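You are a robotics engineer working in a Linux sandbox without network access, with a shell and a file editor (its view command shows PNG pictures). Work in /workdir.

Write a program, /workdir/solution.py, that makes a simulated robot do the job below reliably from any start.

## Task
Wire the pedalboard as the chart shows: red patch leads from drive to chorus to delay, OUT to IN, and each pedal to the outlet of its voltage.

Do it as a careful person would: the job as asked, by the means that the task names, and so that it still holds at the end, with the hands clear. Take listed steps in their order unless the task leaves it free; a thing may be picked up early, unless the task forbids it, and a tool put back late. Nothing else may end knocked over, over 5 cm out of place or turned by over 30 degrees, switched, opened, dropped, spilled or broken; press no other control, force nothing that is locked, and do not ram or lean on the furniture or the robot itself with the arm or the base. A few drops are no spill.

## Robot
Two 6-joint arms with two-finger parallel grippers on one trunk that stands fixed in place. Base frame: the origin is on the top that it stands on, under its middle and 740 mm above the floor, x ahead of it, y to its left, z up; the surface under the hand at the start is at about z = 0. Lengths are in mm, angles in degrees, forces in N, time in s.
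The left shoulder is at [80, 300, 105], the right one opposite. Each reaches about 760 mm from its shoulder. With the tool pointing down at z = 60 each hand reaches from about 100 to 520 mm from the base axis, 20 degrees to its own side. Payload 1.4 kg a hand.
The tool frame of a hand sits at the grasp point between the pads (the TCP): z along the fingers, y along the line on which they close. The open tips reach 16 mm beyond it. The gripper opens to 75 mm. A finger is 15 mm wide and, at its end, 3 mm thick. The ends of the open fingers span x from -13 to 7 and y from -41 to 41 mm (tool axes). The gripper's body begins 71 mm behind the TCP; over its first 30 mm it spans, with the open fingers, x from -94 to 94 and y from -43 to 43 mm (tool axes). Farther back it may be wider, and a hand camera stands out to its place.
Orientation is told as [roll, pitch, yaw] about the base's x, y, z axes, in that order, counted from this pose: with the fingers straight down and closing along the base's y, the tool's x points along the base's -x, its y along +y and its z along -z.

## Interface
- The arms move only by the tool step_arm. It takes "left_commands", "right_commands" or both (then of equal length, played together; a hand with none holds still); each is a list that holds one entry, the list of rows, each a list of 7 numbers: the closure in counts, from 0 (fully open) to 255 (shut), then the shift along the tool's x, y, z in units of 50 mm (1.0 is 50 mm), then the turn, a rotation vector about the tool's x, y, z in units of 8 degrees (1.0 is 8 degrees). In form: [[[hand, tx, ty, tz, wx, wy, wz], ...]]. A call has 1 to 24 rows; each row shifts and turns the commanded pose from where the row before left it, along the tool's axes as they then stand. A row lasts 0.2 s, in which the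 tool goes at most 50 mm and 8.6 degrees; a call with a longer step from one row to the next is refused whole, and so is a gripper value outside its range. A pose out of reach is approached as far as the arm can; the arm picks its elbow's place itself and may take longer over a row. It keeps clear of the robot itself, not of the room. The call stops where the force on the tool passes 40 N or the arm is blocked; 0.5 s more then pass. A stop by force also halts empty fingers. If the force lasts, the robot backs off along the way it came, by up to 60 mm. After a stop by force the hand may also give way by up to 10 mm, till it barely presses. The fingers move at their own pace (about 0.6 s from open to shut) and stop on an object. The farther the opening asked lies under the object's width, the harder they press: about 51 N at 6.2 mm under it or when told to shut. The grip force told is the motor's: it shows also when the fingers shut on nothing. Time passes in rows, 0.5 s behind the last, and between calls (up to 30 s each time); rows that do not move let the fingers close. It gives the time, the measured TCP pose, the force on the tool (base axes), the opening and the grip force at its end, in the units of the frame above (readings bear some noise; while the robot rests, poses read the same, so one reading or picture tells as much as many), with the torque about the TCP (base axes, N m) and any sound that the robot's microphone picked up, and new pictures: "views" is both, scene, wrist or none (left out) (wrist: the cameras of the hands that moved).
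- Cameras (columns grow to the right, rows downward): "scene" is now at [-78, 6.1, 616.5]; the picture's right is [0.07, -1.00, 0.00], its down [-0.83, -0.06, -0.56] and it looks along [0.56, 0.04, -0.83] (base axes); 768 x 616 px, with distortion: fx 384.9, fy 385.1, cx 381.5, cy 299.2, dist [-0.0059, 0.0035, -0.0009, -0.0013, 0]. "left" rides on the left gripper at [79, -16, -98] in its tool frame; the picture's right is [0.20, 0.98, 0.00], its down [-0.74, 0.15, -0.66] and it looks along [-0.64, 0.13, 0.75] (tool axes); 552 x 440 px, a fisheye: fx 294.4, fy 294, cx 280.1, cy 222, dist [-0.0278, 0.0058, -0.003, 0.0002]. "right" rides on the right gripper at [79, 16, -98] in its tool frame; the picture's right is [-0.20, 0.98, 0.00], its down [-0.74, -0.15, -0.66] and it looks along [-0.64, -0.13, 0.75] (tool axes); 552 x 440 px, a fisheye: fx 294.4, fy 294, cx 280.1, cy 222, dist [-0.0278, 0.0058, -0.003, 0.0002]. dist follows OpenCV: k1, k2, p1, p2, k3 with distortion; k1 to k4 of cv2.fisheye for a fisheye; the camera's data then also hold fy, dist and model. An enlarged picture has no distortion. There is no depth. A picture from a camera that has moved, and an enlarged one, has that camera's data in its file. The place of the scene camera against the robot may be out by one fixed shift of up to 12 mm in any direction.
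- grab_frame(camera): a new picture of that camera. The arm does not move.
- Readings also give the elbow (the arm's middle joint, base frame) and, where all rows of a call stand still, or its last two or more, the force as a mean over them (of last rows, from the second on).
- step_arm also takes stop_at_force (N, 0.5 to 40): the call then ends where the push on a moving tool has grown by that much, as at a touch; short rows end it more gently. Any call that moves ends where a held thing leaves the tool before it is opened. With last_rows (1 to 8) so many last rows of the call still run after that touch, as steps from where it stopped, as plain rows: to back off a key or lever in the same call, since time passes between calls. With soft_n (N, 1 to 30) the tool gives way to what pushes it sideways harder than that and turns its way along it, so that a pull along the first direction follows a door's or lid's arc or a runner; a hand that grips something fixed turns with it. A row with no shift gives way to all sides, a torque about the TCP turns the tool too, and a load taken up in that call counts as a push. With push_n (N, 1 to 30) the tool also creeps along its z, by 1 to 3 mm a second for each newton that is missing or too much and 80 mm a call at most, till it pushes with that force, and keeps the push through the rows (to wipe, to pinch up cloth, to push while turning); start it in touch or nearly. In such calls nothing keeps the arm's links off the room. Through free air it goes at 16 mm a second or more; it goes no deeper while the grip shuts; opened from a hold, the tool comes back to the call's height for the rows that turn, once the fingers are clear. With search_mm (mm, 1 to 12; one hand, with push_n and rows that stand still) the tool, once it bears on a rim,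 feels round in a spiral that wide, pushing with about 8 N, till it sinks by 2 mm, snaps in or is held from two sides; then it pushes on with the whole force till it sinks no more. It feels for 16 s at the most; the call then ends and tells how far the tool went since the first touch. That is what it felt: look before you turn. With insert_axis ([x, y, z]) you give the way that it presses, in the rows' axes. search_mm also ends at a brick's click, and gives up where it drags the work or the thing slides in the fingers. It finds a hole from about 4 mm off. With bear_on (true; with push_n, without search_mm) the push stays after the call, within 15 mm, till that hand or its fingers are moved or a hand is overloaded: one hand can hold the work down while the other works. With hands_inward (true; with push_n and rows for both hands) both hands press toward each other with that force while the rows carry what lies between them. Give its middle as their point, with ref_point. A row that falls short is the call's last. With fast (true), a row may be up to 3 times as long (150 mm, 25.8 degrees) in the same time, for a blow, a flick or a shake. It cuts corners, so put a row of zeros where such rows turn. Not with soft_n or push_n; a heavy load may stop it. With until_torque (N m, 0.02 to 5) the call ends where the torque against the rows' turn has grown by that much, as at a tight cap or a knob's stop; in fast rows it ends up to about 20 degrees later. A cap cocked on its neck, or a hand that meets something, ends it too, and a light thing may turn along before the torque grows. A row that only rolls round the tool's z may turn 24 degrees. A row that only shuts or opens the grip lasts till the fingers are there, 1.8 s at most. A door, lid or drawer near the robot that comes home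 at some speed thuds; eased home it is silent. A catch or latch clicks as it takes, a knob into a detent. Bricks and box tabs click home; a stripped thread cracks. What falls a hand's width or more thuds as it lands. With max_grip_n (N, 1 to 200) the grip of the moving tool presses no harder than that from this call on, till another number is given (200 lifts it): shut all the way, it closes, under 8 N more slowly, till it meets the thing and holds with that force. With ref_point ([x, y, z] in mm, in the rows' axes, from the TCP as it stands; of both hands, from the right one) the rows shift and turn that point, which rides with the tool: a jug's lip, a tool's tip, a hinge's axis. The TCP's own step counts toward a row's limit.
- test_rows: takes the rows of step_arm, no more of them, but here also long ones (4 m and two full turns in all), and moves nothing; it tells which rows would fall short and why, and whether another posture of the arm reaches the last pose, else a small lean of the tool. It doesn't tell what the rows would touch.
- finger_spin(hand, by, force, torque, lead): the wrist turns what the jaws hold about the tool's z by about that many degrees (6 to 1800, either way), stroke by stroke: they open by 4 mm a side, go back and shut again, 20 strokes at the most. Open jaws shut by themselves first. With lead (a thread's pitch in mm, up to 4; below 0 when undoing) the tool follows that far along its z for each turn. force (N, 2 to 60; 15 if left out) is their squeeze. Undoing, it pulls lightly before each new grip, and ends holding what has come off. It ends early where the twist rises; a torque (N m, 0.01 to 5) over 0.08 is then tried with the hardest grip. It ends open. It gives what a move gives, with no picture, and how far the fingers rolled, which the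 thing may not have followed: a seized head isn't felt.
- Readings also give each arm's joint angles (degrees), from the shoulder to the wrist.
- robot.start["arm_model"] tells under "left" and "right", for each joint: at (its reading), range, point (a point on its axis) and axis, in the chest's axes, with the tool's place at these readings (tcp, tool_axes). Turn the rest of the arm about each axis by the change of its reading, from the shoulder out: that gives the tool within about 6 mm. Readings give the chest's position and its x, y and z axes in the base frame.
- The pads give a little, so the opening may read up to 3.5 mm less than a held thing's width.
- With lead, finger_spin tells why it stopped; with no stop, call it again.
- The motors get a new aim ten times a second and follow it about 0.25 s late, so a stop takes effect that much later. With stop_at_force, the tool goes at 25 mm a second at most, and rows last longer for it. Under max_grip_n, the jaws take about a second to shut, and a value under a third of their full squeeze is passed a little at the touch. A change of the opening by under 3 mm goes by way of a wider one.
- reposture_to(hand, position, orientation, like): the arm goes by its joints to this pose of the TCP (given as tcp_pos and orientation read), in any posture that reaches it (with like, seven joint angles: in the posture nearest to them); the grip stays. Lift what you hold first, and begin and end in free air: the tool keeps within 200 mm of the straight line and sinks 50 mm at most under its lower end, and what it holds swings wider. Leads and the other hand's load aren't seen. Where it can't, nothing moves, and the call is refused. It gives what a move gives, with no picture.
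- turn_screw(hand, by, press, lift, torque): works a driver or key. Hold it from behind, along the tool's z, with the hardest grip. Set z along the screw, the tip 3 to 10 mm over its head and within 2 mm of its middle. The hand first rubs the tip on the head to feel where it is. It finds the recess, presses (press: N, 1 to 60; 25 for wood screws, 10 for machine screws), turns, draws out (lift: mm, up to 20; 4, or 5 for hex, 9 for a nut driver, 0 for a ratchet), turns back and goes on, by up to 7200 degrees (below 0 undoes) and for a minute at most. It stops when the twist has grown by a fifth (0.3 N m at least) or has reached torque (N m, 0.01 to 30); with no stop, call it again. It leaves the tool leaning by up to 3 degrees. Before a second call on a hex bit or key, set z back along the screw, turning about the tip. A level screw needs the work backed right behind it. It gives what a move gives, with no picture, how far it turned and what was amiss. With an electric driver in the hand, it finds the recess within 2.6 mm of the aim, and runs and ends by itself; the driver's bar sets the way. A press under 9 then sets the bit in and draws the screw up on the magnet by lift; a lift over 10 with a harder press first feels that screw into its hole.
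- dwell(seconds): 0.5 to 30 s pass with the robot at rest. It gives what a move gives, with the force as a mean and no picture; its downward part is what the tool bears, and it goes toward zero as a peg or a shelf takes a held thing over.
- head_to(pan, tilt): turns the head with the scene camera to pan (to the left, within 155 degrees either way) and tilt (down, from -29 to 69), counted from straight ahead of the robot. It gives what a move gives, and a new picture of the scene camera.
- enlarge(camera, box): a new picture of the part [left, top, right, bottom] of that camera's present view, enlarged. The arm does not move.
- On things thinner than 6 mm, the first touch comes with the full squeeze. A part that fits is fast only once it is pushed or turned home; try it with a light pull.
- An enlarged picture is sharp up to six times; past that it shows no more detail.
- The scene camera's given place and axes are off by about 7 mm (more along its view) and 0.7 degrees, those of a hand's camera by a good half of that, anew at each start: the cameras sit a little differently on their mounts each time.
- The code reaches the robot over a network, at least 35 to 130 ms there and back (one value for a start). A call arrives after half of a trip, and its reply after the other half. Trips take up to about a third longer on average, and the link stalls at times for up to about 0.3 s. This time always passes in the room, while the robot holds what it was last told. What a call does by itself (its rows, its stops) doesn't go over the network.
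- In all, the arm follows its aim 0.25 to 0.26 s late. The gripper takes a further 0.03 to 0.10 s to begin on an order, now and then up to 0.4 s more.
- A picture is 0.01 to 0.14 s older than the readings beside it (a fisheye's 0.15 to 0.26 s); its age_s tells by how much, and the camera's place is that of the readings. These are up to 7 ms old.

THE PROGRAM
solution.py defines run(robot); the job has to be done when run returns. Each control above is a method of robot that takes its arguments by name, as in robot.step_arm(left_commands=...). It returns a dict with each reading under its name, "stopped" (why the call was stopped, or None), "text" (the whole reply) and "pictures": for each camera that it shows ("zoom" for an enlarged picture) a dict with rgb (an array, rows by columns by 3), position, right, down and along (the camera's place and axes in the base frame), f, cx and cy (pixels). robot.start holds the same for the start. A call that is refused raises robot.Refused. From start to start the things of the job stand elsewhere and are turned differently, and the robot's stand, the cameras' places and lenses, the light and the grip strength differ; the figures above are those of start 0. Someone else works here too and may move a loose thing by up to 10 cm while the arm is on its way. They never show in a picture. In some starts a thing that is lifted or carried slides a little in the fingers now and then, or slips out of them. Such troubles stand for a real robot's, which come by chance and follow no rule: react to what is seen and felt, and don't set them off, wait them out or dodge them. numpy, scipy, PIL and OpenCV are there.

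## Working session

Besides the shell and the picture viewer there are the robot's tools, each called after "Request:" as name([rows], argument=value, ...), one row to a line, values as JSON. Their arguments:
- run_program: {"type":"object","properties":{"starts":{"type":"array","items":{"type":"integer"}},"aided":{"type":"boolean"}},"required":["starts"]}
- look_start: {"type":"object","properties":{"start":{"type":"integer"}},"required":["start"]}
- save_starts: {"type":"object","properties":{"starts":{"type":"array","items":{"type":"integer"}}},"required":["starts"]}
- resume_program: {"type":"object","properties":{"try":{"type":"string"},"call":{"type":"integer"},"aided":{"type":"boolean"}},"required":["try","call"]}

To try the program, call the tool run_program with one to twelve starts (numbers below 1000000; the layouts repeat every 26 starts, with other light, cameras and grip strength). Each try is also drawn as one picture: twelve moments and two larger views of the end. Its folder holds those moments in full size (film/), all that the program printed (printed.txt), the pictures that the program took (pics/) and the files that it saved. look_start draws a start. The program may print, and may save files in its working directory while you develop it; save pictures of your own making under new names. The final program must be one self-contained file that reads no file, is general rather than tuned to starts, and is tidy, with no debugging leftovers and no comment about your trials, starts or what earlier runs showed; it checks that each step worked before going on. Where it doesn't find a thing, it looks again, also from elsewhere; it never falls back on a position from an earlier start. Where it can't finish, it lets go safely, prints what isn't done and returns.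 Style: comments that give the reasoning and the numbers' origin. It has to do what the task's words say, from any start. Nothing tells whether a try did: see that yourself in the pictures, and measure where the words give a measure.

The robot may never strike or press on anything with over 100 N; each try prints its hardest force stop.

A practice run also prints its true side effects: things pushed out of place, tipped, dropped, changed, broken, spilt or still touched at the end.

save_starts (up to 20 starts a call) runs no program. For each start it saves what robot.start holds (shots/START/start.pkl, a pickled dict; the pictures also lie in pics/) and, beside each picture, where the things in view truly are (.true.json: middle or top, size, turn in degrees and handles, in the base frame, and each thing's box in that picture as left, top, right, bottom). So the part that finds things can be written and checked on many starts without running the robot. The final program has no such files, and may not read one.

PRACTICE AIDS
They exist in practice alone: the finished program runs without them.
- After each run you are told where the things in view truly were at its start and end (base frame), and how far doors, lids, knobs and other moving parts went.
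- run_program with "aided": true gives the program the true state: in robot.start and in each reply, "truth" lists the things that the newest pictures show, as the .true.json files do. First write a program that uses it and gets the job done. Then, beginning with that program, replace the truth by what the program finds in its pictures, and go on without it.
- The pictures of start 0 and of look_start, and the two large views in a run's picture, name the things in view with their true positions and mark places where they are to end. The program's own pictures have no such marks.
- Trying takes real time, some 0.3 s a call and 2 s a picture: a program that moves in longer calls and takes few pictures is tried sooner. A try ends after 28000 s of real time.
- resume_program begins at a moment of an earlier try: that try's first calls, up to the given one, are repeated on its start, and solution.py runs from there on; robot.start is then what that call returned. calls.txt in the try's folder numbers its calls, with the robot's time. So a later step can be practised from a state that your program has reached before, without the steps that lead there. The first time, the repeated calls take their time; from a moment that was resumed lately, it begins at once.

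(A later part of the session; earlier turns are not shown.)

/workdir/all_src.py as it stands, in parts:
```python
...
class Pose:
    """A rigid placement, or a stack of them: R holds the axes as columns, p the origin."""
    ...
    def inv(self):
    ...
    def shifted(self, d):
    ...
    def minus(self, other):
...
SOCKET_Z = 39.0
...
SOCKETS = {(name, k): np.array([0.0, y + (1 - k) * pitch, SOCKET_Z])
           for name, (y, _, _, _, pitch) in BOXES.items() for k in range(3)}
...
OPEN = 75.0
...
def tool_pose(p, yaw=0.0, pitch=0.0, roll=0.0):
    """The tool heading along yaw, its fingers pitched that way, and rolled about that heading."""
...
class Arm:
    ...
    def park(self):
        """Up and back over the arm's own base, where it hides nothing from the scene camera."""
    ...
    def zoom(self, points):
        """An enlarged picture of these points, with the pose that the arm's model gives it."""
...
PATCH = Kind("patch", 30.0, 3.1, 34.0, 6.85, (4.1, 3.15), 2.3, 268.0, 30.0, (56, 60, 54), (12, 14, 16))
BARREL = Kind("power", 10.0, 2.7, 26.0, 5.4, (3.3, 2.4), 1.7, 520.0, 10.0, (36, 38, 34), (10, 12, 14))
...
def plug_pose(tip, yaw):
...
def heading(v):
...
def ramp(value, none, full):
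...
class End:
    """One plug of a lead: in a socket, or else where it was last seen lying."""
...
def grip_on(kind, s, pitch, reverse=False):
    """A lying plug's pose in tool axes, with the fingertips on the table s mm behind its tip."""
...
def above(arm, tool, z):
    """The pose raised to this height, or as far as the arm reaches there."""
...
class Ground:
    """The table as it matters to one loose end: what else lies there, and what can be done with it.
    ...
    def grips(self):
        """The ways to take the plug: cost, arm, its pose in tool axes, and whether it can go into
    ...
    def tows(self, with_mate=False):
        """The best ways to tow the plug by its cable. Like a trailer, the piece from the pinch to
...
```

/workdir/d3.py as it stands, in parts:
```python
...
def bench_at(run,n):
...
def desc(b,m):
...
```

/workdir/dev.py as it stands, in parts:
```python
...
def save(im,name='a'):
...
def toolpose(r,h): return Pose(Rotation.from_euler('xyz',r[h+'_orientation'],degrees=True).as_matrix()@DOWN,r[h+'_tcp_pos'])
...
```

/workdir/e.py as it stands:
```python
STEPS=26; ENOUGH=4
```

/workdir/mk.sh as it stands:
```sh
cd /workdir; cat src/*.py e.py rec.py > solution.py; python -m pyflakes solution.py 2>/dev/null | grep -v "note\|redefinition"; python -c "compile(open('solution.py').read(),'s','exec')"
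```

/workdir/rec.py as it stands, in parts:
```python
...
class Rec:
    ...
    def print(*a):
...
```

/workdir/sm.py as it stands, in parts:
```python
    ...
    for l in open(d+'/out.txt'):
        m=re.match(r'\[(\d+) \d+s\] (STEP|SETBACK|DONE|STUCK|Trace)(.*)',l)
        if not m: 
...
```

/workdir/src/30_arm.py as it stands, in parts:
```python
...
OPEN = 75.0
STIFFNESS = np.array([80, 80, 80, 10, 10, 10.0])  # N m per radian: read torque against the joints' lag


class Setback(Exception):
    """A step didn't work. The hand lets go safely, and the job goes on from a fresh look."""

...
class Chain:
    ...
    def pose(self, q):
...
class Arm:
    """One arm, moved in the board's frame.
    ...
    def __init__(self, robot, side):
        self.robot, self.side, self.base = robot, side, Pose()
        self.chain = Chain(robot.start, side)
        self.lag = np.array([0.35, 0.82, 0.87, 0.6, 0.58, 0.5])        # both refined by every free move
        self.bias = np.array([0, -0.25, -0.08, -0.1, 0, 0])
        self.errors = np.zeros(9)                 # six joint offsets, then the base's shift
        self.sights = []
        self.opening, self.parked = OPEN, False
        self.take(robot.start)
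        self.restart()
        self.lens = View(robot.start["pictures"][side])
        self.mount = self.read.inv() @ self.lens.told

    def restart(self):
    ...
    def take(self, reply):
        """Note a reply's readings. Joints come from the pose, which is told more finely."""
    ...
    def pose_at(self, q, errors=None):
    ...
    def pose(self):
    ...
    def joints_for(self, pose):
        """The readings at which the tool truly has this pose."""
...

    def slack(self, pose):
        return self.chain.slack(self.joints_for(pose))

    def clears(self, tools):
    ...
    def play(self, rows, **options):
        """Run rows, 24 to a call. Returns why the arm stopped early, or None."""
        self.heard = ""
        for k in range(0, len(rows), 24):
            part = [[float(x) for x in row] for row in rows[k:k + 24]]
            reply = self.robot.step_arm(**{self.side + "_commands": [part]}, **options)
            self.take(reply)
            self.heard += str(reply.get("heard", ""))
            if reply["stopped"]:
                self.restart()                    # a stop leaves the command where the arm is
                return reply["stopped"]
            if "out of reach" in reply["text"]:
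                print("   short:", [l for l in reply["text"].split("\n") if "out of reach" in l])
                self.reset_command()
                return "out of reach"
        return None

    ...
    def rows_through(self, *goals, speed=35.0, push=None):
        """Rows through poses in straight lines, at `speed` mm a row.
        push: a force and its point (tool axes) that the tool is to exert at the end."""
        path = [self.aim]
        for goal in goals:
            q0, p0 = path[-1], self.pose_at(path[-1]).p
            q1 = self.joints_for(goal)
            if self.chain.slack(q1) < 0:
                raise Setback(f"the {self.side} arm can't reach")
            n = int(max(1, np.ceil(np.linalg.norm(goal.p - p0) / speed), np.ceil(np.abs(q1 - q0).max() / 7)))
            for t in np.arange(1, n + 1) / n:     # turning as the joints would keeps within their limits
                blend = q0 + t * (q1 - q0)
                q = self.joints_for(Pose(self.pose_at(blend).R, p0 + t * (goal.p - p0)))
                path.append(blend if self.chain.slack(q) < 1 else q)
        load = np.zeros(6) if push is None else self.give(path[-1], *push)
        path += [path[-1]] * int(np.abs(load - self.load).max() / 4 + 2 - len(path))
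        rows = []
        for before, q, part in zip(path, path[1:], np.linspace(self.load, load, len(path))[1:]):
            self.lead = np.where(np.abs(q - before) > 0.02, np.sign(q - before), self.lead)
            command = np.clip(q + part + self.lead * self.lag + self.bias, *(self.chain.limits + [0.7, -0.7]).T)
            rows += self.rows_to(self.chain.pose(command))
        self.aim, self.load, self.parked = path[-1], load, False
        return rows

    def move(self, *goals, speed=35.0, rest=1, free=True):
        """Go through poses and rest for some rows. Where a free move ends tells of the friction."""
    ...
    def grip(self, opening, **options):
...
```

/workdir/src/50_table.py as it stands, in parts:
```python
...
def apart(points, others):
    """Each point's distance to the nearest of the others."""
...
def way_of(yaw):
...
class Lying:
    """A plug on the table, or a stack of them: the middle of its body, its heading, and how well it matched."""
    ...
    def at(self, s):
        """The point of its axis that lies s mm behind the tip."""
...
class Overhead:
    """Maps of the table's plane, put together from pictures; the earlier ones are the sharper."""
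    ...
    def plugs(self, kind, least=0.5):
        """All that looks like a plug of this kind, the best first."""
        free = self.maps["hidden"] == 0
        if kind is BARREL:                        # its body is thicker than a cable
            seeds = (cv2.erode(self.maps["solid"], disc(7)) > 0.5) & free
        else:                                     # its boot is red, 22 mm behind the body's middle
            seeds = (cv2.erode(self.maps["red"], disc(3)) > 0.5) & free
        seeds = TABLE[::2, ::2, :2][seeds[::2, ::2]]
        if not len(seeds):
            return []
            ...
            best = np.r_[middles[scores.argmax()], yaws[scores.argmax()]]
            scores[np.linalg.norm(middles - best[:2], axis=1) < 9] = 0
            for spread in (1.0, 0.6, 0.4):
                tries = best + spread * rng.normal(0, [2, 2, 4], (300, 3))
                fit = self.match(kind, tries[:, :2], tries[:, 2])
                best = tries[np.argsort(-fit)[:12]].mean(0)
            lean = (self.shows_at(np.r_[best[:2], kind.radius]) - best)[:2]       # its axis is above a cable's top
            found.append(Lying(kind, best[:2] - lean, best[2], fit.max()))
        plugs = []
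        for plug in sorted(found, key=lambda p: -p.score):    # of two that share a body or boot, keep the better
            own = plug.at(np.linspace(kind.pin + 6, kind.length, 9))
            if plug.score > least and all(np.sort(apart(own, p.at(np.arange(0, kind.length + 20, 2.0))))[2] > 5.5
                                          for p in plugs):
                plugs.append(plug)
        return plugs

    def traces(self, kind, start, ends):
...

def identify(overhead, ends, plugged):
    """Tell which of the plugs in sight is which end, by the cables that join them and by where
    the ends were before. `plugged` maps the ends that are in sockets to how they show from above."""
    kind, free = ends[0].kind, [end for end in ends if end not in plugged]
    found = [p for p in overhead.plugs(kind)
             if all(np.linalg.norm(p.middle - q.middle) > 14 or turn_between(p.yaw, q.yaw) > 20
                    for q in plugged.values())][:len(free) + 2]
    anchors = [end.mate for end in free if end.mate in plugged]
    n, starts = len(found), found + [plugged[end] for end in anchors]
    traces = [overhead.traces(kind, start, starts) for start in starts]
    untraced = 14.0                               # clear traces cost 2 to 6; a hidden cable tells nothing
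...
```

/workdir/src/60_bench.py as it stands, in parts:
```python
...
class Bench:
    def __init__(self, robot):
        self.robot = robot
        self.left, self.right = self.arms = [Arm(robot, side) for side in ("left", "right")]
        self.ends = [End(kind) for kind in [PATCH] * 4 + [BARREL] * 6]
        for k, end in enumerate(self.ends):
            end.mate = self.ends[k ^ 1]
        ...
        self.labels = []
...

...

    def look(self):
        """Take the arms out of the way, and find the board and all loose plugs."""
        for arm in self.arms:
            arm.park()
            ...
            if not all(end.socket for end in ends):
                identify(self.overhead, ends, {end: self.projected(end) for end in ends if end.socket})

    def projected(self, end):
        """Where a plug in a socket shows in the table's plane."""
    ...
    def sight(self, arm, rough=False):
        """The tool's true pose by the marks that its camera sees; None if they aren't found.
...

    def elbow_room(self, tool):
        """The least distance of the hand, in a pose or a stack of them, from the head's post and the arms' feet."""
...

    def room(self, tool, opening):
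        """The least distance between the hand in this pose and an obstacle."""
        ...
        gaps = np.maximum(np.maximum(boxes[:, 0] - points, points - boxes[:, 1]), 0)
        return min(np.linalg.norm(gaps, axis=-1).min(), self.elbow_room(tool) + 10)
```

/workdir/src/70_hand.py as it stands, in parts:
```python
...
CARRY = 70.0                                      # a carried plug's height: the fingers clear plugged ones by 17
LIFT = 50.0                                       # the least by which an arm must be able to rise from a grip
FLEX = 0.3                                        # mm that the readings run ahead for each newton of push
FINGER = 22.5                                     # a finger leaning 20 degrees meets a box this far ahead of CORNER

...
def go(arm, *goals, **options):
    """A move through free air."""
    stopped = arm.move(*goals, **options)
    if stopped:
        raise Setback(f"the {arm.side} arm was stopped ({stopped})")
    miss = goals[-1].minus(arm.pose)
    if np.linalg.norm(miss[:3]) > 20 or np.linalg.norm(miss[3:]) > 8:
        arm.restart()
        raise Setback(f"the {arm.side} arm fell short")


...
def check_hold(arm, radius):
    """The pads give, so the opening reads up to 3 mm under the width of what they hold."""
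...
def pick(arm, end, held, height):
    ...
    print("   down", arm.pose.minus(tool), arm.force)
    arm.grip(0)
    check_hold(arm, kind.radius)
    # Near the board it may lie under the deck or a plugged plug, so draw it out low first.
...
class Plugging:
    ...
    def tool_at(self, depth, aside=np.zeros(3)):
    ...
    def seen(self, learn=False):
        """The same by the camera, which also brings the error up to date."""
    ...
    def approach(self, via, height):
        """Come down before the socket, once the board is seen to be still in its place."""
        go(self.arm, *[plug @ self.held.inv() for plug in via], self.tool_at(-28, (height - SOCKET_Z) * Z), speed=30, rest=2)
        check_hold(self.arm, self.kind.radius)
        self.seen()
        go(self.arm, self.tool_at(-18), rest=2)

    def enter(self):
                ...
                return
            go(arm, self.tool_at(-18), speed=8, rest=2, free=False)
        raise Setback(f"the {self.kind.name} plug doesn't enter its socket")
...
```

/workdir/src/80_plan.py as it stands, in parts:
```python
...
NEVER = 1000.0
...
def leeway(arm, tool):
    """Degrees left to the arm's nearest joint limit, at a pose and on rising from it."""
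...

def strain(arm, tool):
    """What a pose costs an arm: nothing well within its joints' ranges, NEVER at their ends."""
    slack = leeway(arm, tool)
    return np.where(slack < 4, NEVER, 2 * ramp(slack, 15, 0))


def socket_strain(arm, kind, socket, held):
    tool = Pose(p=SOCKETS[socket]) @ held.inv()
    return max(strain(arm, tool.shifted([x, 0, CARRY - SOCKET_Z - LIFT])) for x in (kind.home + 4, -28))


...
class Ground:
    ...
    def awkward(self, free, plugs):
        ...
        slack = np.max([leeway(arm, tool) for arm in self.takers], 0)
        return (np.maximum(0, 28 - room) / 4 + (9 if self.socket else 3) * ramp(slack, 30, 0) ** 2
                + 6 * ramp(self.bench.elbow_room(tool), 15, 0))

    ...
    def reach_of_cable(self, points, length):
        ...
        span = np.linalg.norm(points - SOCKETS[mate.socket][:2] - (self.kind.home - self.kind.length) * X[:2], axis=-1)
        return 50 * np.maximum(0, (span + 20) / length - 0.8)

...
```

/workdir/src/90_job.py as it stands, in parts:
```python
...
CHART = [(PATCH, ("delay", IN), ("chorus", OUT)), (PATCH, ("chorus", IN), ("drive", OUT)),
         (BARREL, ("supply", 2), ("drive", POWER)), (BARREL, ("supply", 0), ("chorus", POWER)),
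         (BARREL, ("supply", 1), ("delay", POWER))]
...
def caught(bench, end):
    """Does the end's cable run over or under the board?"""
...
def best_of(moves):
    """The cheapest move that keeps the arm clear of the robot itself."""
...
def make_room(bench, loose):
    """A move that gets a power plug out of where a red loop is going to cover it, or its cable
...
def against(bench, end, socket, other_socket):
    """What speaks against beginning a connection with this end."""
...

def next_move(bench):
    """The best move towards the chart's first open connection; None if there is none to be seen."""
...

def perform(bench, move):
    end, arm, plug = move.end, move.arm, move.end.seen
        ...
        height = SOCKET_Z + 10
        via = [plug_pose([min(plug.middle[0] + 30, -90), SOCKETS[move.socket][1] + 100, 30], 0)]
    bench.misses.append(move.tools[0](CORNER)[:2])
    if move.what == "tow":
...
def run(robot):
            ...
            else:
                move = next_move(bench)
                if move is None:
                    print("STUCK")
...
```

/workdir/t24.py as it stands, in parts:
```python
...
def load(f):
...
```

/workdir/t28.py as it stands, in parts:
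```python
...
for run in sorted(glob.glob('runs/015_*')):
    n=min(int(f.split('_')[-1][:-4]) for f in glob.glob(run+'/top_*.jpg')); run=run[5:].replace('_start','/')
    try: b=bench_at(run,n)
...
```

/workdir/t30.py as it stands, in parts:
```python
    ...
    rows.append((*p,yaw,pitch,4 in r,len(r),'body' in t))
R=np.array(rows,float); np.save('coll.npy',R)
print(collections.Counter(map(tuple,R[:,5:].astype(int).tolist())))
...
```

```bash
cd /workdir && cat > t33.py <<'E'
from dev import *
P=np.array([(0,46,-35),(0,-46,-35),(-85,37,-97),(-85,-37,-97),(80,0,-93.)])
def room(t,h=None):
    p=t(P); u=np.hypot(p[:,0]-41,np.abs(p[:,1])-300)-96
    if h: v=p[:,2]-h; u=np.where((u>0)&(v>0),np.hypot(u,v),np.maximum(u,v))
    return u.min()
out=[]
for d in sorted(glob.glob('runs/01[257]_*')):
    if not os.path.exists(d+'/log.pkl'): continue
    log=pickle.load(open(d+'/log.pkl','rb'))
    for i,(n,k,r) in enumerate(log):
        if n=='step_arm':
            for h in ('left','right'):
                if h+'_commands' in k:
                    t=toolpose(r,h); out.append((int(d[-2:]) ,i,*t.p,r[h+'_orientation'][2],-r[h+'_orientation'][1],room(t),room(t,142),"robot's body" in r['text']))
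o=np.array(out); ok=o[o[:,-1]==0]; print(ok[np.argsort(ok[:,7])[:60:3]].round()); print(o[o[:,-1]==1][::2].round())
for bx,by in ((325,204),(335,71),(335,130),(350,100)):
    for kind,y in ((PATCH,157),(PATCH,99),(BARREL,187)):
        held=grip_on(kind,kind.grips[0],20)
        print(bx,by,kind.name,y,[[round(room(Pose(p=[bx+x,by+y,z])@held.inv(),h)) for h in (None,142)] for x,z in ((-28,70),(-18,39),(0,39))])
E
python t33.py
```

```text
[[  78.  249.  132.  213.   23.  -17.   21.  -38.  -38.    0.]
 [  78.  243.  133.  209.   17.  -19.   19.  -37.  -37.    0.]
 [  78.  227.  132.  211.   23.  -14.   21.  -31.  -31.    0.]
 [  78.  229.  135.  206.  122.  -12.   22.  -27.   13.    0.]
 [  84.  412.  216.  266.  119.   10.   19.  -12.   39.    0.]
 [  78.  133.  151.  158.   28.  -56.    3.   -1.   -1.    0.]
 [  84.  114.  181.  276.   16.   64.   18.    0.    0.    0.]
 [  60.  110.  124.  412.   20.  124.    5.    2.    2.    0.]
 [  55.  120.   70.  157.   39.   -5.    7.    3.    3.    0.]
 [  84.  115.  187.  274.   80.   64.   18.    5.    5.    0.]
 [  55.  121.   70.  153.  124.   -4.    8.    6.   14.    0.]
 [  60.   89.  141.  402.   21.  104.    5.    9.    9.    0.]
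 [  84.  346.  251.  280.  121.    6.   20.   11.   40.    0.]
 [  55.  433.  110. -134.   42.   46.    2.   11.   11.    0.]
 [  60.   66.  178.  369.   21.  -54.    3.   12.   12.    0.]
 [  81.  374.  219.  248.   52.  -48.   16.   13.   13.    0.]
 [  81.  406.  245.  238.   48.  -30.   18.   16.   16.    0.]
 [  53.  336.  146. -142.   42.   34.    5.   17.   17.    0.]
 [  55.  297.  108. -163.   20.    0.    4.   18.   18.    0.]
 [  69.   95.  190.  334.   21.  -48.    6.   18.   18.    0.]]
[[ 55. 118.  70. 161.  38.  -5.   7.  -1.  -1.   1.]
 [ 78. 111. 176. 178.  44. -32.  20. -16. -16.   1.]
 [ 78. 148. 172. 150.  45. -44.  20.  -3.  -3.   1.]
 [ 78. 223. 136. 213.  44. -14.  21. -33. -33.   1.]
 [ 78. 245. 134. 213.  47. -17.  21. -39. -36.   1.]
 [ 81. 268. 219. 222.  45. -53.  13.  21.  21.   1.]
 [ 81. 272. 219. 223.  39. -52.  12.  21.  21.   1.]
 [ 81. 290. 215. 210.  49. -57.  20.  18.  18.   1.]
 [ 81. 371. 218. 249.  52. -48.  16.  13.  13.   1.]
 [ 81. 373. 219. 248.  52. -48.  16.  13.  13.   1.]
 [ 81. 401. 245. 238.  48. -30.  18.  17.  17.   1.]
 [ 81. 405. 245. 238.  48. -30.  18.  16.  16.   1.]
 [ 84. 182. 256. 305.  41.  -7.  16.  18.  18.   1.]
 [ 84. 200. 258. 295.  42. -15.  19.  23.  23.   1.]
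 [ 84. 204. 257. 295.  32. -15.  18.  23.  23.   1.]
 [ 84. 222. 260. 293.  44. -14.  19.  23.  23.   1.]
 [ 84. 243. 262. 317.  42.  -3.  19.  23.  23.   1.]
 [ 84. 264. 264. 314.  47.  -2.  20.  23.  23.   1.]
 [ 84. 288. 265. 312.  47.  -3.  20.  24.  24.   1.]
 [ 84. 342. 243. 282.  42.   6.  18.   4.   4.   1.]
 [ 84. 407. 209. 269.  45.   8.  18. -19. -19.   1.]
 [ 85.  61. 196. 204.  42. -64.   9.  20.  20.   1.]
 [ 85.  65. 200. 202.  36. -64.  10.  24.  24.   1.]]
325 204 patch 157 [[15, 15], [24, 24], [40, 40]]
325 204 patch 99 [[-3, -2], [7, 7], [25, 25]]
325 204 power 187 [[49, 49], [57, 57], [72, 72]]
335 71 patch 157 [[30, 30], [38, 38], [54, 54]]
335 71 patch 99 [[70, 70], [76, 76], [89, 89]]
335 71 power 187 [[34, 34], [44, 44], [61, 61]]
335 130 patch 157 [[8, 8], [18, 18], [36, 36]]
335 130 patch 99 [[29, 29], [38, 38], [53, 53]]
335 130 power 187 [[28, 28], [38, 38], [56, 56]]
350 100 patch 157 [[30, 30], [39, 39], [56, 56]]
350 100 patch 99 [[59, 59], [67, 67], [82, 82]]
350 100 power 187 [[43, 43], [53, 53], [71, 71]]
```

```bash
cd /workdir && cat >> t33.py <<'E'
np.save('coll2.npy',o)
E
python t33.py >/dev/null; cat > t31.py <<'E'
from dev import *
R=np.load('coll.npy'); R=R[(R[:,5]==0)|(R[:,6]==1)|(R[:,7]==1)]
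o=np.load('coll2.npy'); o=o[o[:,-1]==1]; o=o[(o[:,0]!=78)|(o[:,1]<200)]; o=o[o[:,8]>-5]; B=tool_pose(o[:,2:5],o[:,5],o[:,6])
T=tool_pose(R[:,:3],R[:,3],R[:,4]); y=R[:,5]>0
def margin(w,T):
    P=np.array([[w[0],0,w[1]],[w[2],0,w[3]],[w[4],0,w[5]],[w[6],0,w[7]]]); r=w[8:12]
    pts=(P@np.swapaxes(T.R,-1,-2)+T.p[:,None])
    a=np.linalg.norm(pts[...,:2]-[w[12],0],axis=-1)-w[13]-r
    b=np.hypot(np.linalg.norm(pts[...,:2]-[w[14],300],axis=-1),np.maximum(pts[...,2]-w[15],0))-50-r
    c=np.maximum(pts[...,0]-w[16],pts[...,2]-w[17])-r
    d=np.maximum(np.maximum(pts[...,0]-w[18],np.abs(pts[...,1]-300)-w[19]),pts[...,2]-w[20])-r
    return np.stack([a.min(1),b.min(1),c.min(1),d.min(1)],1)
w0=np.array([0,-10, -70,-90, 70,-100, 0,-130, 25,35,35,45, 0,35, 80,120, 60,30, 120,90,20.])
def loss(w):
    m=margin(w,T).min(1); return np.mean(np.logaddexp(0,np.where(y,m,-m)/3))+2e-6*((w-w0)**2).sum()+3e-4*np.mean(margin(w,B).min(1)**2)
rng=np.random.default_rng(1); cov=np.eye(len(w0))*15**2; mean=w0
for it in range(130):
    S=rng.multivariate_normal(mean,cov,250); L=np.array([loss(s) for s in S]); o=np.argsort(L)[:40]
    d=S[o]-mean; cov=.75*cov+.25*(d.T@d/40); mean=S[o].mean(0)
print(mean.round(),loss(mean)); M=margin(mean,T); m=M.min(1)
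print('which',np.bincount(M.argmin(1)[y]))
for th in (-10,-5,0,5,10,15,20): print(th,'collides but passed',(y&(m>th)).sum(),'clear but refused',(~y&(m<=th)).sum())
print(margin(mean,B).min(1).round())
E
python t31.py; python - <<'E'
import json,glob
r={}
for f in glob.glob('shots/*/pics/*scene*.true.json')+glob.glob('shots/*/*scene*.true.json'):
    s=int(f.split('/')[1]); j=json.load(open(f)); j=j if isinstance(j,list) else j.get('things',j)
    for t in j:
        if t.get('name')=='pedalboard': r[s%26]=t.get('middle')
print({k:r[k][:2] for k in sorted(r)})
E
```

```text
[   1.  -31.  -47.  -88.   85.  -99.   -2. -129.   39.   65.   22.   31.   -0.   14.   76.  104.   85.    2.   82.  101.   56.] 0.16674141208164903
which [ 65 344  30 125]
-10 collides but passed 165 clear but refused 22
-5 collides but passed 102 clear but refused 35
0 collides but passed 77 clear but refused 56
5 collides but passed 25 clear but refused 178
10 collides but passed 11 clear but refused 264
15 collides but passed 5 clear but refused 343
20 collides but passed 3 clear but refused 446
[-1. 18.  3.  0. 10. 10.  8.  6.  5.  5.  5.  5.  5.  5.  2.  1.  1.  2.  2.  1.  6.  5.  5.  6.  6.  8.  6.  6.  6.  7.  6. -8. -9.  8.  9. 10.]Traceback (most recent call last):
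  File "<stdin>", line 7, in <module>
TypeError: 'NoneType' object is not subscriptable
```

```bash
cd /workdir && f=$(ls shots/*/*/*scene*.true.json shots/*/*scene*.true.json 2>/dev/null| head -1); echo $f; python - <<'E'
import json,glob
r={}
for f in glob.glob('shots/**/*scene*.true.json',recursive=True):
    s=int(f.split('/')[1]); j=json.load(open(f)); j=j if isinstance(j,list) else j.get('things',j)
    for t in j:
        if t.get('name')=='pedalboard': r[s%26]=t
print(r[0])
k0=[k for k in r[0] if 'middle' in k or 'top' in k][0]
print({k:[round(v) for v in r[k][k0][:2]] for k in sorted(r)})
E
```

```text
shots/0/pics/000_scene.true.json
{'name': 'pedalboard', 'centre': [458.0, 83.0, 40.0], 'size': [502.0, 142.0, 79.0], 'yaw': -90.0, 'tilt': 0, 'foot_top_z': [0.0, 79.0], 'box': [225, 201, 480, 278]}
{0: [0, 79], 1: [0, 79], 2: [0, 79], 3: [0, 79], 4: [0, 79], 5: [0, 79], 6: [0, 79], 7: [0, 79], 8: [0, 79], 9: [0, 79], 10: [0, 79], 11: [0, 79], 12: [0, 79], 13: [0, 79], 14: [0, 79], 15: [0, 79], 16: [0, 79], 17: [0, 79], 18: [0, 79], 19: [0, 79], 20: [0, 79], 21: [0, 79], 22: [0, 79], 23: [0, 79], 24: [0, 79], 25: [0, 79]}
```

```bash
cd /workdir && python - <<'E'
import json,glob
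r={}
for f in glob.glob('shots/**/*scene*.true.json',recursive=True):
    s=int(f.split('/')[1]); j=json.load(open(f)); j=j if isinstance(j,list) else j.get('things',j)
    for t in j:
        if t.get('name')=='pedalboard': r[s%26]=t
print({k:(round(r[k]['centre'][0]-71),round(r[k]['centre'][1]),round(r[k]['yaw']+90)) for k in sorted(r)})
from dev import *
H=np.array([(0,0,-31,39),(-47,0,-88,65),(85,0,-99,22.)])
def room(t):
    x,y,z=t(H[:,:3]).T
    return (np.min([np.hypot(x,y)-15,np.hypot(np.hypot(x-76,np.abs(y)-300),np.maximum(z-104,0))-50,np.maximum(x-85,z-56)],0)-H[:,3]).min()-6
for k in sorted(r):
    bx,by=r[k]['centre'][0]-71,r[k]['centre'][1]
    if bx<370: print(k,bx,by,[[round(room(Pose(p=[bx+x,by+y,z])@grip_on(kind,kind.grips[0],20).inv())) for x,z in ((-28,70),(-28,49),(-13,39))] for kind,y in ((PATCH,157),(PATCH,99),(PATCH,39),(BARREL,187))])
E
```

```text
{0: (387, 83, 0), 1: (392, -12, 1), 2: (400, 3, 0), 3: (394, 8, -1), 4: (400, 3, 0), 5: (400, 53, 0), 6: (392, 105, -1), 7: (400, 103, 0), 8: (345, 204, -1), 9: (344, 71, 0), 10: (342, 60, 0), 11: (392, -3, 1), 12: (400, 53, 0), 13: (392, 43, -1), 14: (391, 10, 0), 15: (400, 3, 0), 16: (391, -11, 1), 17: (338, 50, 1), 18: (395, 127, -1), 19: (342, -24, -1), 20: (390, -2, 0), 21: (395, -7, 1), 22: (389, 143, 0), 23: (386, 74, 0), 24: (389, 60, 1), 25: (389, -6, 0)}
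8 345.0 204.0 [[24, 18, 28], [4, -4, 9], [22, 15, 26], [58, 53, 62]]
9 344.0 71.0 [[30, 25, 34], [60, 39, 48], [60, 39, 48], [30, 24, 36]]
10 342.0 60.0 [[37, 31, 40], [60, 39, 46], [60, 39, 46], [33, 27, 39]]
17 338.0 50.0 [[42, 37, 42], [60, 39, 42], [60, 39, 42], [35, 29, 40]]
19 342.0 -24.0 [[60, 39, 46], [60, 39, 46], [60, 39, 46], [62, 51, 66]]
```

```bash
cd /workdir && cat > p1.py <<'E'
import re
def sub(f,a,b,n=1):
    s=open('src/'+f).read(); assert s.count(a)>=1,(f,a); assert n==0 or s.count(a)==n,(f,a,s.count(a)); open('src/'+f,'w').write(s.replace(a,b))
E
python - <<'E'
from p1 import sub
f='30_arm.py'
sub(f,'''read torque against the joints' lag
''','''read torque against the joints' lag
# Balls round the fingers, the gripper and its camera (x, y, z in tool axes, radius). With the
# shapes in Arm.room they are fitted to what test_rows tells of the robot's body, to within 10 mm.
HULL = np.array([(0, 0, -31, 39), (-47, 0, -88, 65), (85, 0, -99, 22.0)])
''')
sub(f,'''    def slack(self, pose):
        return self.chain.slack(self.joints_for(pose))
''','''    def room(self, pose):
        """How far the hand is from the head's post, the shoulders and the plinth."""
        tool = self.base.inv() @ pose
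        x, y, z = np.moveaxis(HULL[:, :3] @ np.swapaxes(tool.R, -1, -2) + tool.p[..., None, :], -1, 0)
        shoulder = np.hypot(np.hypot(x - 76, np.abs(y) - 300), np.maximum(z - 104, 0))
        return (np.min([np.hypot(x, y) - 21, shoulder - 56, np.maximum(x - 91, z - 62)], 0) - HULL[:, 3]).min(-1)

    def slack(self, pose):
        """Degrees left to the nearest joint limit; room to the robot's body counts in the same way."""
        return np.minimum(self.chain.slack(self.joints_for(pose)), self.room(pose) / 2 + 6)
''')
sub(f,'''            if reply["stopped"]:
                self.restart()                    # a stop leaves the command where the arm is
                return reply["stopped"]''','''            if reply["stopped"]:
                for arm in (self, self.other):    # a stop leaves both commands where the arms are
                    arm.take(reply)
                    arm.restart()
                return reply["stopped"]''')
sub(f,'''        self.robot, self.side, self.base = robot, side, Pose()''','''        self.robot, self.side, self.base, self.other = robot, side, Pose(), None''')
sub(f,'''        path = [self.aim]
        for goal in goals:
            q0, p0 = path[-1], self.pose_at(path[-1]).p
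            q1 = self.joints_for(goal)''','''        path = [self.aim]
        least = min(14, self.room(self.pose_at(self.aim)), self.room(goals[-1])) - 1

        def kept_off(pose):                       # the way bends round the robot's body, which is behind it
            return next((p for p in (pose.shifted(d * X) for d in range(0, 150, 3)) if self.room(p) > least), pose)

        for goal in map(kept_off, goals):
            q0, p0 = path[-1], self.pose_at(path[-1]).p
            q1 = self.joints_for(goal)''')
sub(f,'''q = self.joints_for(Pose(self.pose_at(blend).R, p0 + t * (goal.p - p0)))''','''q = self.joints_for(kept_off(Pose(self.pose_at(blend).R, p0 + t * (goal.p - p0))))''')
f='60_bench.py'
sub(f,'''        self.ends = [End(kind)''','''        self.left.other, self.right.other = self.right, self.left
        self.ends = [End(kind)''')
s=open('src/'+f).read(); a=s.index('    def elbow_room'); b=s.index('    def room(self, tool, opening)'); open('src/'+f,'w').write(s[:a]+s[b:])
sub(f,'''return min(np.linalg.norm(gaps, axis=-1).min(), self.elbow_room(tool) + 10)''','''return np.linalg.norm(gaps, axis=-1).min()''')
f='70_hand.py'
sub(f,'''    stopped = arm.move(*goals, **options)
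    if stopped:
        raise Setback(f"the {arm.side} arm was stopped ({stopped})")
    miss = goals[-1].minus(arm.pose)
    if np.linalg.norm(miss[:3]) > 20 or np.linalg.norm(miss[3:]) > 8:
        arm.restart()
        raise Setback(f"the {arm.side} arm fell short")
''','''    stopped = arm.move(*goals, **options)
    miss = goals[-1].minus(arm.pose)
    if stopped and (stopped != "out of reach" or np.linalg.norm(miss[:3]) > 8):
        raise Setback(f"the {arm.side} arm was stopped ({stopped})")
    if np.linalg.norm(miss[:3]) > 20 or np.linalg.norm(miss[3:]) > 8:
        arm.move(arm.pose, free=False)            # give way, or it would spring off once it lets go
        raise Setback(f"the {arm.side} arm was held back")
''')
sub(f,'''    arm.grip(0)
    print("   cable", arm.gap''','''    arm.grip(0, max_grip_n=LIGHT)
    print("   cable", arm.gap''')
sub(f,'''    arm.grip(0)
    check_hold(arm, kind.radius)''','''    arm.grip(0, max_grip_n=FIRM)
    check_hold(arm, kind.radius)''')
sub(f,'''        arm.grip(0)
        check_hold(arm, self.kind.radius)''','''        arm.grip(0, max_grip_n=FIRM)
        check_hold(arm, self.kind.radius)''')
sub(f,'''FINGER = 22.5 ''','''LIGHT, FIRM = 12, 200                             # grips (N): a thin cable would vanish in hard-pressed pads
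FINGER = 22.5 ''')
sub(f,'''        go(self.arm, *[plug @ self.held.inv() for plug in via], self.tool_at(-28, (height - SOCKET_Z) * Z), speed=30, rest=2)
        check_hold(self.arm, self.kind.radius)
        self.seen()
        go(self.arm, self.tool_at(-18), rest=2)''','''        arm, rise = self.arm, (height - SOCKET_Z) * Z
        depth = next((d for d in (-28, -22) if arm.room(self.tool_at(d, rise)) > 10), -16)
        go(arm, *[plug @ self.held.inv() for plug in via], self.tool_at(depth, rise), speed=30, rest=2)
        check_hold(arm, self.kind.radius)
        self.seen()
        go(arm, self.tool_at(-16), rest=2)''')
sub(f,'self.tool_at(-18), speed=8','self.tool_at(-16), speed=8',2)
f='80_plan.py'
sub(f,'''def strain(arm, tool):
    """What a pose costs an arm: nothing well within its joints' ranges, NEVER at their ends."""
    slack = leeway(arm, tool)
    return np.where(slack < 4, NEVER, 2 * ramp(slack, 15, 0))


def socket_strain(arm, kind, socket, held):
    tool = Pose(p=SOCKETS[socket]) @ held.inv()
    return max(strain(arm, tool.shifted([x, 0, CARRY - SOCKET_Z - LIFT])) for x in (kind.home + 4, -28))
''','''def toll(slack):
    """What a pose costs an arm: nothing well within its joints' ranges, NEVER at their ends."""
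    return np.where(slack < 4, NEVER, 2 * ramp(slack, 15, 0))


def strain(arm, tool):
    return toll(leeway(arm, tool))


def socket_strain(arm, kind, socket, held):
    way = [[x, 0, z] for x in (kind.home + 4, -16) for z in (0, CARRY - SOCKET_Z)]
    return toll(arm.slack(Pose(p=SOCKETS[socket] + way) @ held.inv()).min())
''')
sub(f,'''        return (np.maximum(0, 28 - room) / 4 + (9 if self.socket else 3) * ramp(slack, 30, 0) ** 2
                + 6 * ramp(self.bench.elbow_room(tool), 15, 0))''','''        return np.maximum(0, 28 - room) / 4 + (9 if self.socket else 4) * ramp(slack, 30, 0) ** 2''')
sub(f,'(span + 20) / length - 0.8','(span + 20) / max(length, 1) - 0.8')
f='90_job.py'
sub(f,'''        via = [plug_pose([min(plug.middle[0] + 30, -90), SOCKETS[move.socket][1] + 100, 30], 0)]
''','''        ways = (plug_pose([x, SOCKETS[move.socket][1] + aside, 30], 0)
                for aside in (100, 70, 40) for x in (min(plug.middle[0] + 30, -90), -90, -65, -45))
        via = [way for way in ways if arm.slack(way @ move.held.inv()) > 12][:1]
''')
E
grep -n "joints_for" src/30_arm.py | head; python - <<'E'
from d3 import *
for run,n in (('017/78',76),('017/78',102),('017/84',171),('017/81',258),('017/85',52)):
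    fs=sorted(int(f.split('_')[-1][:-4]) for f in glob.glob('runs/'+run.replace('/','_start')+'/top_*.jpg')); n=min(fs,key=lambda k:abs(k-n))
    b=bench_at(run,n); print(run,n,desc(b,next_move(b)))
E
```

```text
115:    def joints_for(self, pose):
128:        return np.minimum(self.chain.slack(self.joints_for(pose)), self.room(pose) / 2 + 6)
132:        goals = [self.command] + [self.chain.pose(self.joints_for(tool)) for tool in (tools[0].shifted(50 * Z), *tools)]
211:            q1 = self.joints_for(goal)
217:                q = self.joints_for(kept_off(Pose(self.pose_at(blend).R, p0 + t * (goal.p - p0))))
017/78 76 ('carry', 3, [-208.0, 136.0], -61, 'r', 22.3, ([-145.0, 130.0], -80), '')
017/78 102 ('plug', 3, [-204.0, 24.0], -51, 'l', 1.1, ('chorus', 0), '')
017/84 171 ('plug', 2, [-98.0, 213.0], -83, 'l', 18.6, ('chorus', 0), '')
017/81 258 ('plug', 3, [-164.0, 220.0], -99, 'l', 16.1, ('chorus', 0), '')
017/85 52 ('plug', 3, [-210.0, 95.0], -90, 'l', 1.9, ('delay', 0), '')
```

```bash
cd /workdir && python - <<'E'
from p1 import sub
f='50_table.py'
sub(f,'''        plugs = []
        for plug in sorted(found, key=lambda p: -p.score):    # of two that share a body or boot, keep the better
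            own = plug.at(np.linspace(kind.pin + 6, kind.length, 9))
            if plug.score > least and all(np.sort(apart(own, p.at(np.arange(0, kind.length + 20, 2.0))))[2] > 5.5
                                          for p in plugs):
                plugs.append(plug)
        return plugs
''','''        return [plug for plug in found if plug.score > least]
''')
sub(f,'''"""All that looks like a plug of this kind, the best first."""''','''"""All that looks like a plug of this kind."""''')
sub(f,'''def identify(overhead, ends, plugged):''','''def distinct(plugs):
    """The best first; of two that share a body or a boot, only the better."""
    kept = []
    for plug in sorted(plugs, key=lambda p: -p.score):
        own = plug.at(np.linspace(plug.kind.pin + 6, plug.kind.length, 9))
        if all(np.sort(apart(own, p.at(np.arange(0, p.kind.length + 20, 2.0))))[2] > 5.5 for p in kept):
            kept.append(plug)
    return kept


def identify(overhead, ends, plugged, closer=()):''')
sub(f,'''to how they show from above."""''','''to how they show from above.
    closer: maps from the hand cameras, which may show more plugs."""''')
sub(f,'''    found = [p for p in overhead.plugs(kind)
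''','''    found = [p for p in distinct([p for maps in (overhead, *closer) for p in maps.plugs(kind)])
''')
f='60_bench.py'
sub(f,'''    def look(self):
        """Take the arms out of the way, and find the board and all loose plugs."""
        for arm in self.arms:''','''    def look_down(self, place):
        """A map of the table round a place, from a hand camera 230 mm above it. None if none gets there."""
        options = [(arm, tool_pose([*(place + 30 * way_of(yaw)), 130], yaw)) for arm in self.arms for yaw in range(-90, 91, 30)]
        options = [(arm, tool) for arm, tool in options if arm.slack(tool) > 6 and self.room(tool, OPEN) > 15]
        if not options:
            return None
        arm, tool = max(options, key=lambda option: option[0].slack(option[1]))
        arm.move(tool, speed=48, rest=2)
        view = arm.zoom(place @ [X, Y] + 70 * np.array([X, -X, Y, -Y]))
        arm.park()
        return Overhead([view])

    def look(self, closer_at=()):
        """Take the arms out of the way, and find the board and all loose plugs."""
        closer = [maps for maps in map(self.look_down, closer_at) if maps]
        for arm in self.arms:''')
sub(f,'''{end: self.projected(end) for end in ends if end.socket})''','''{end: self.projected(end) for end in ends if end.socket}, closer)''')
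f='90_job.py'
s=open('src/'+f).read()
a=s.index('def next_move'); b=s.index('def perform')
s=s[:a]+'''def begin(bench, ends, sockets):
    """The best move towards beginning a connection with one of these ends."""
    moves = []
    for doubt, end in sorted(((against(bench, end, *sockets), end) for end in ends), key=lambda choice: choice[0]):
        if not any(move.cost < doubt for move in moves):
            for move in Ground(bench, end, sockets[0]).moves():
                move.cost += doubt
                moves.append(move)
    return best_of(moves)


def next_move(bench):
    """The best move towards the chart's first open connection; None if there is none to be seen."""
    filled, loose = bench.filled, [end for end in bench.ends if not end.socket]
    links = [link for link in CHART if not all(socket in filled for socket in link[1:])]
    for kind, *sockets in links:
        for begun, socket in (sockets, sockets[::-1]):
            if begun in filled:
                end = filled[begun].mate
                return best_of(Ground(bench, end, socket).moves()) if end.seen else None
    # A lead that is caught on the board may have little slack to give, so it gets the shortest run.
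    ends = [end for end in loose if end.kind is BARREL and caught(bench, end) and end.seen.middle[0] < 0]
    if ends and not filled:
        return begin(bench, ends, CHART[-1][1:])
    kind, *sockets = links[0]
    return ((kind is PATCH and make_room(bench, loose))
            or begin(bench, [end for end in loose if end.kind is kind and end.seen], sockets))


def search(bench):
    """A plug that is needed isn't in sight. Look down with the hand cameras where it was and where
    its cable leads; failing that, tow the cable to draw the plug out of its hiding place."""
    lost = [end for end in bench.ends if not end.socket and not end.seen]
    places = [end.mate.cable[-1] for end in lost if end.mate.seen] + [end.places[-1].middle for end in lost if end.places]
    if any(not end.mate.seen for end in lost):
        places += [np.array(place) for place in itertools.product((-200.0, -80.0), (150, 0, -150, -300))] + [np.array([90.0, -340])]
    print("SEARCH", places)
    bench.look([place for k, place in enumerate(places) if not k or apart(place[None], np.array(places[:k])) > 50])
    move = next_move(bench)
    for end in sorted(lost, key=lambda end: not end.mate.socket):
        if not move and not end.seen and end.mate.seen and len(end.mate.cable) > 10:
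            line = end.cable = end.mate.cable[::-1]
            yaw = heading(line[0] - line[2])
            end.seen = Lying(end.kind, line[0] + (end.kind.body / 2 + 10) * way_of(yaw), yaw)
            move = best_of(itertools.islice(Ground(bench, end).tows(), 8))
    return move


'''+s[b:]
s=s.replace("move = next_move(bench)\n                if move is None:","move = next_move(bench) or search(bench)\n                if move is None:")
open('src/'+f,'w').write(s)
E
sed -i 's/DONE|STUCK|Trace/DONE|STUCK|SEARCH|Trace/' sm.py; echo "STEPS=40; ENOUGH=11" > e.py; sh mk.sh; free -g | head -2; nproc
```

```text
               total        used        free      shared  buff/cache   available
Mem:               3           0           3           0           0           3
2
```

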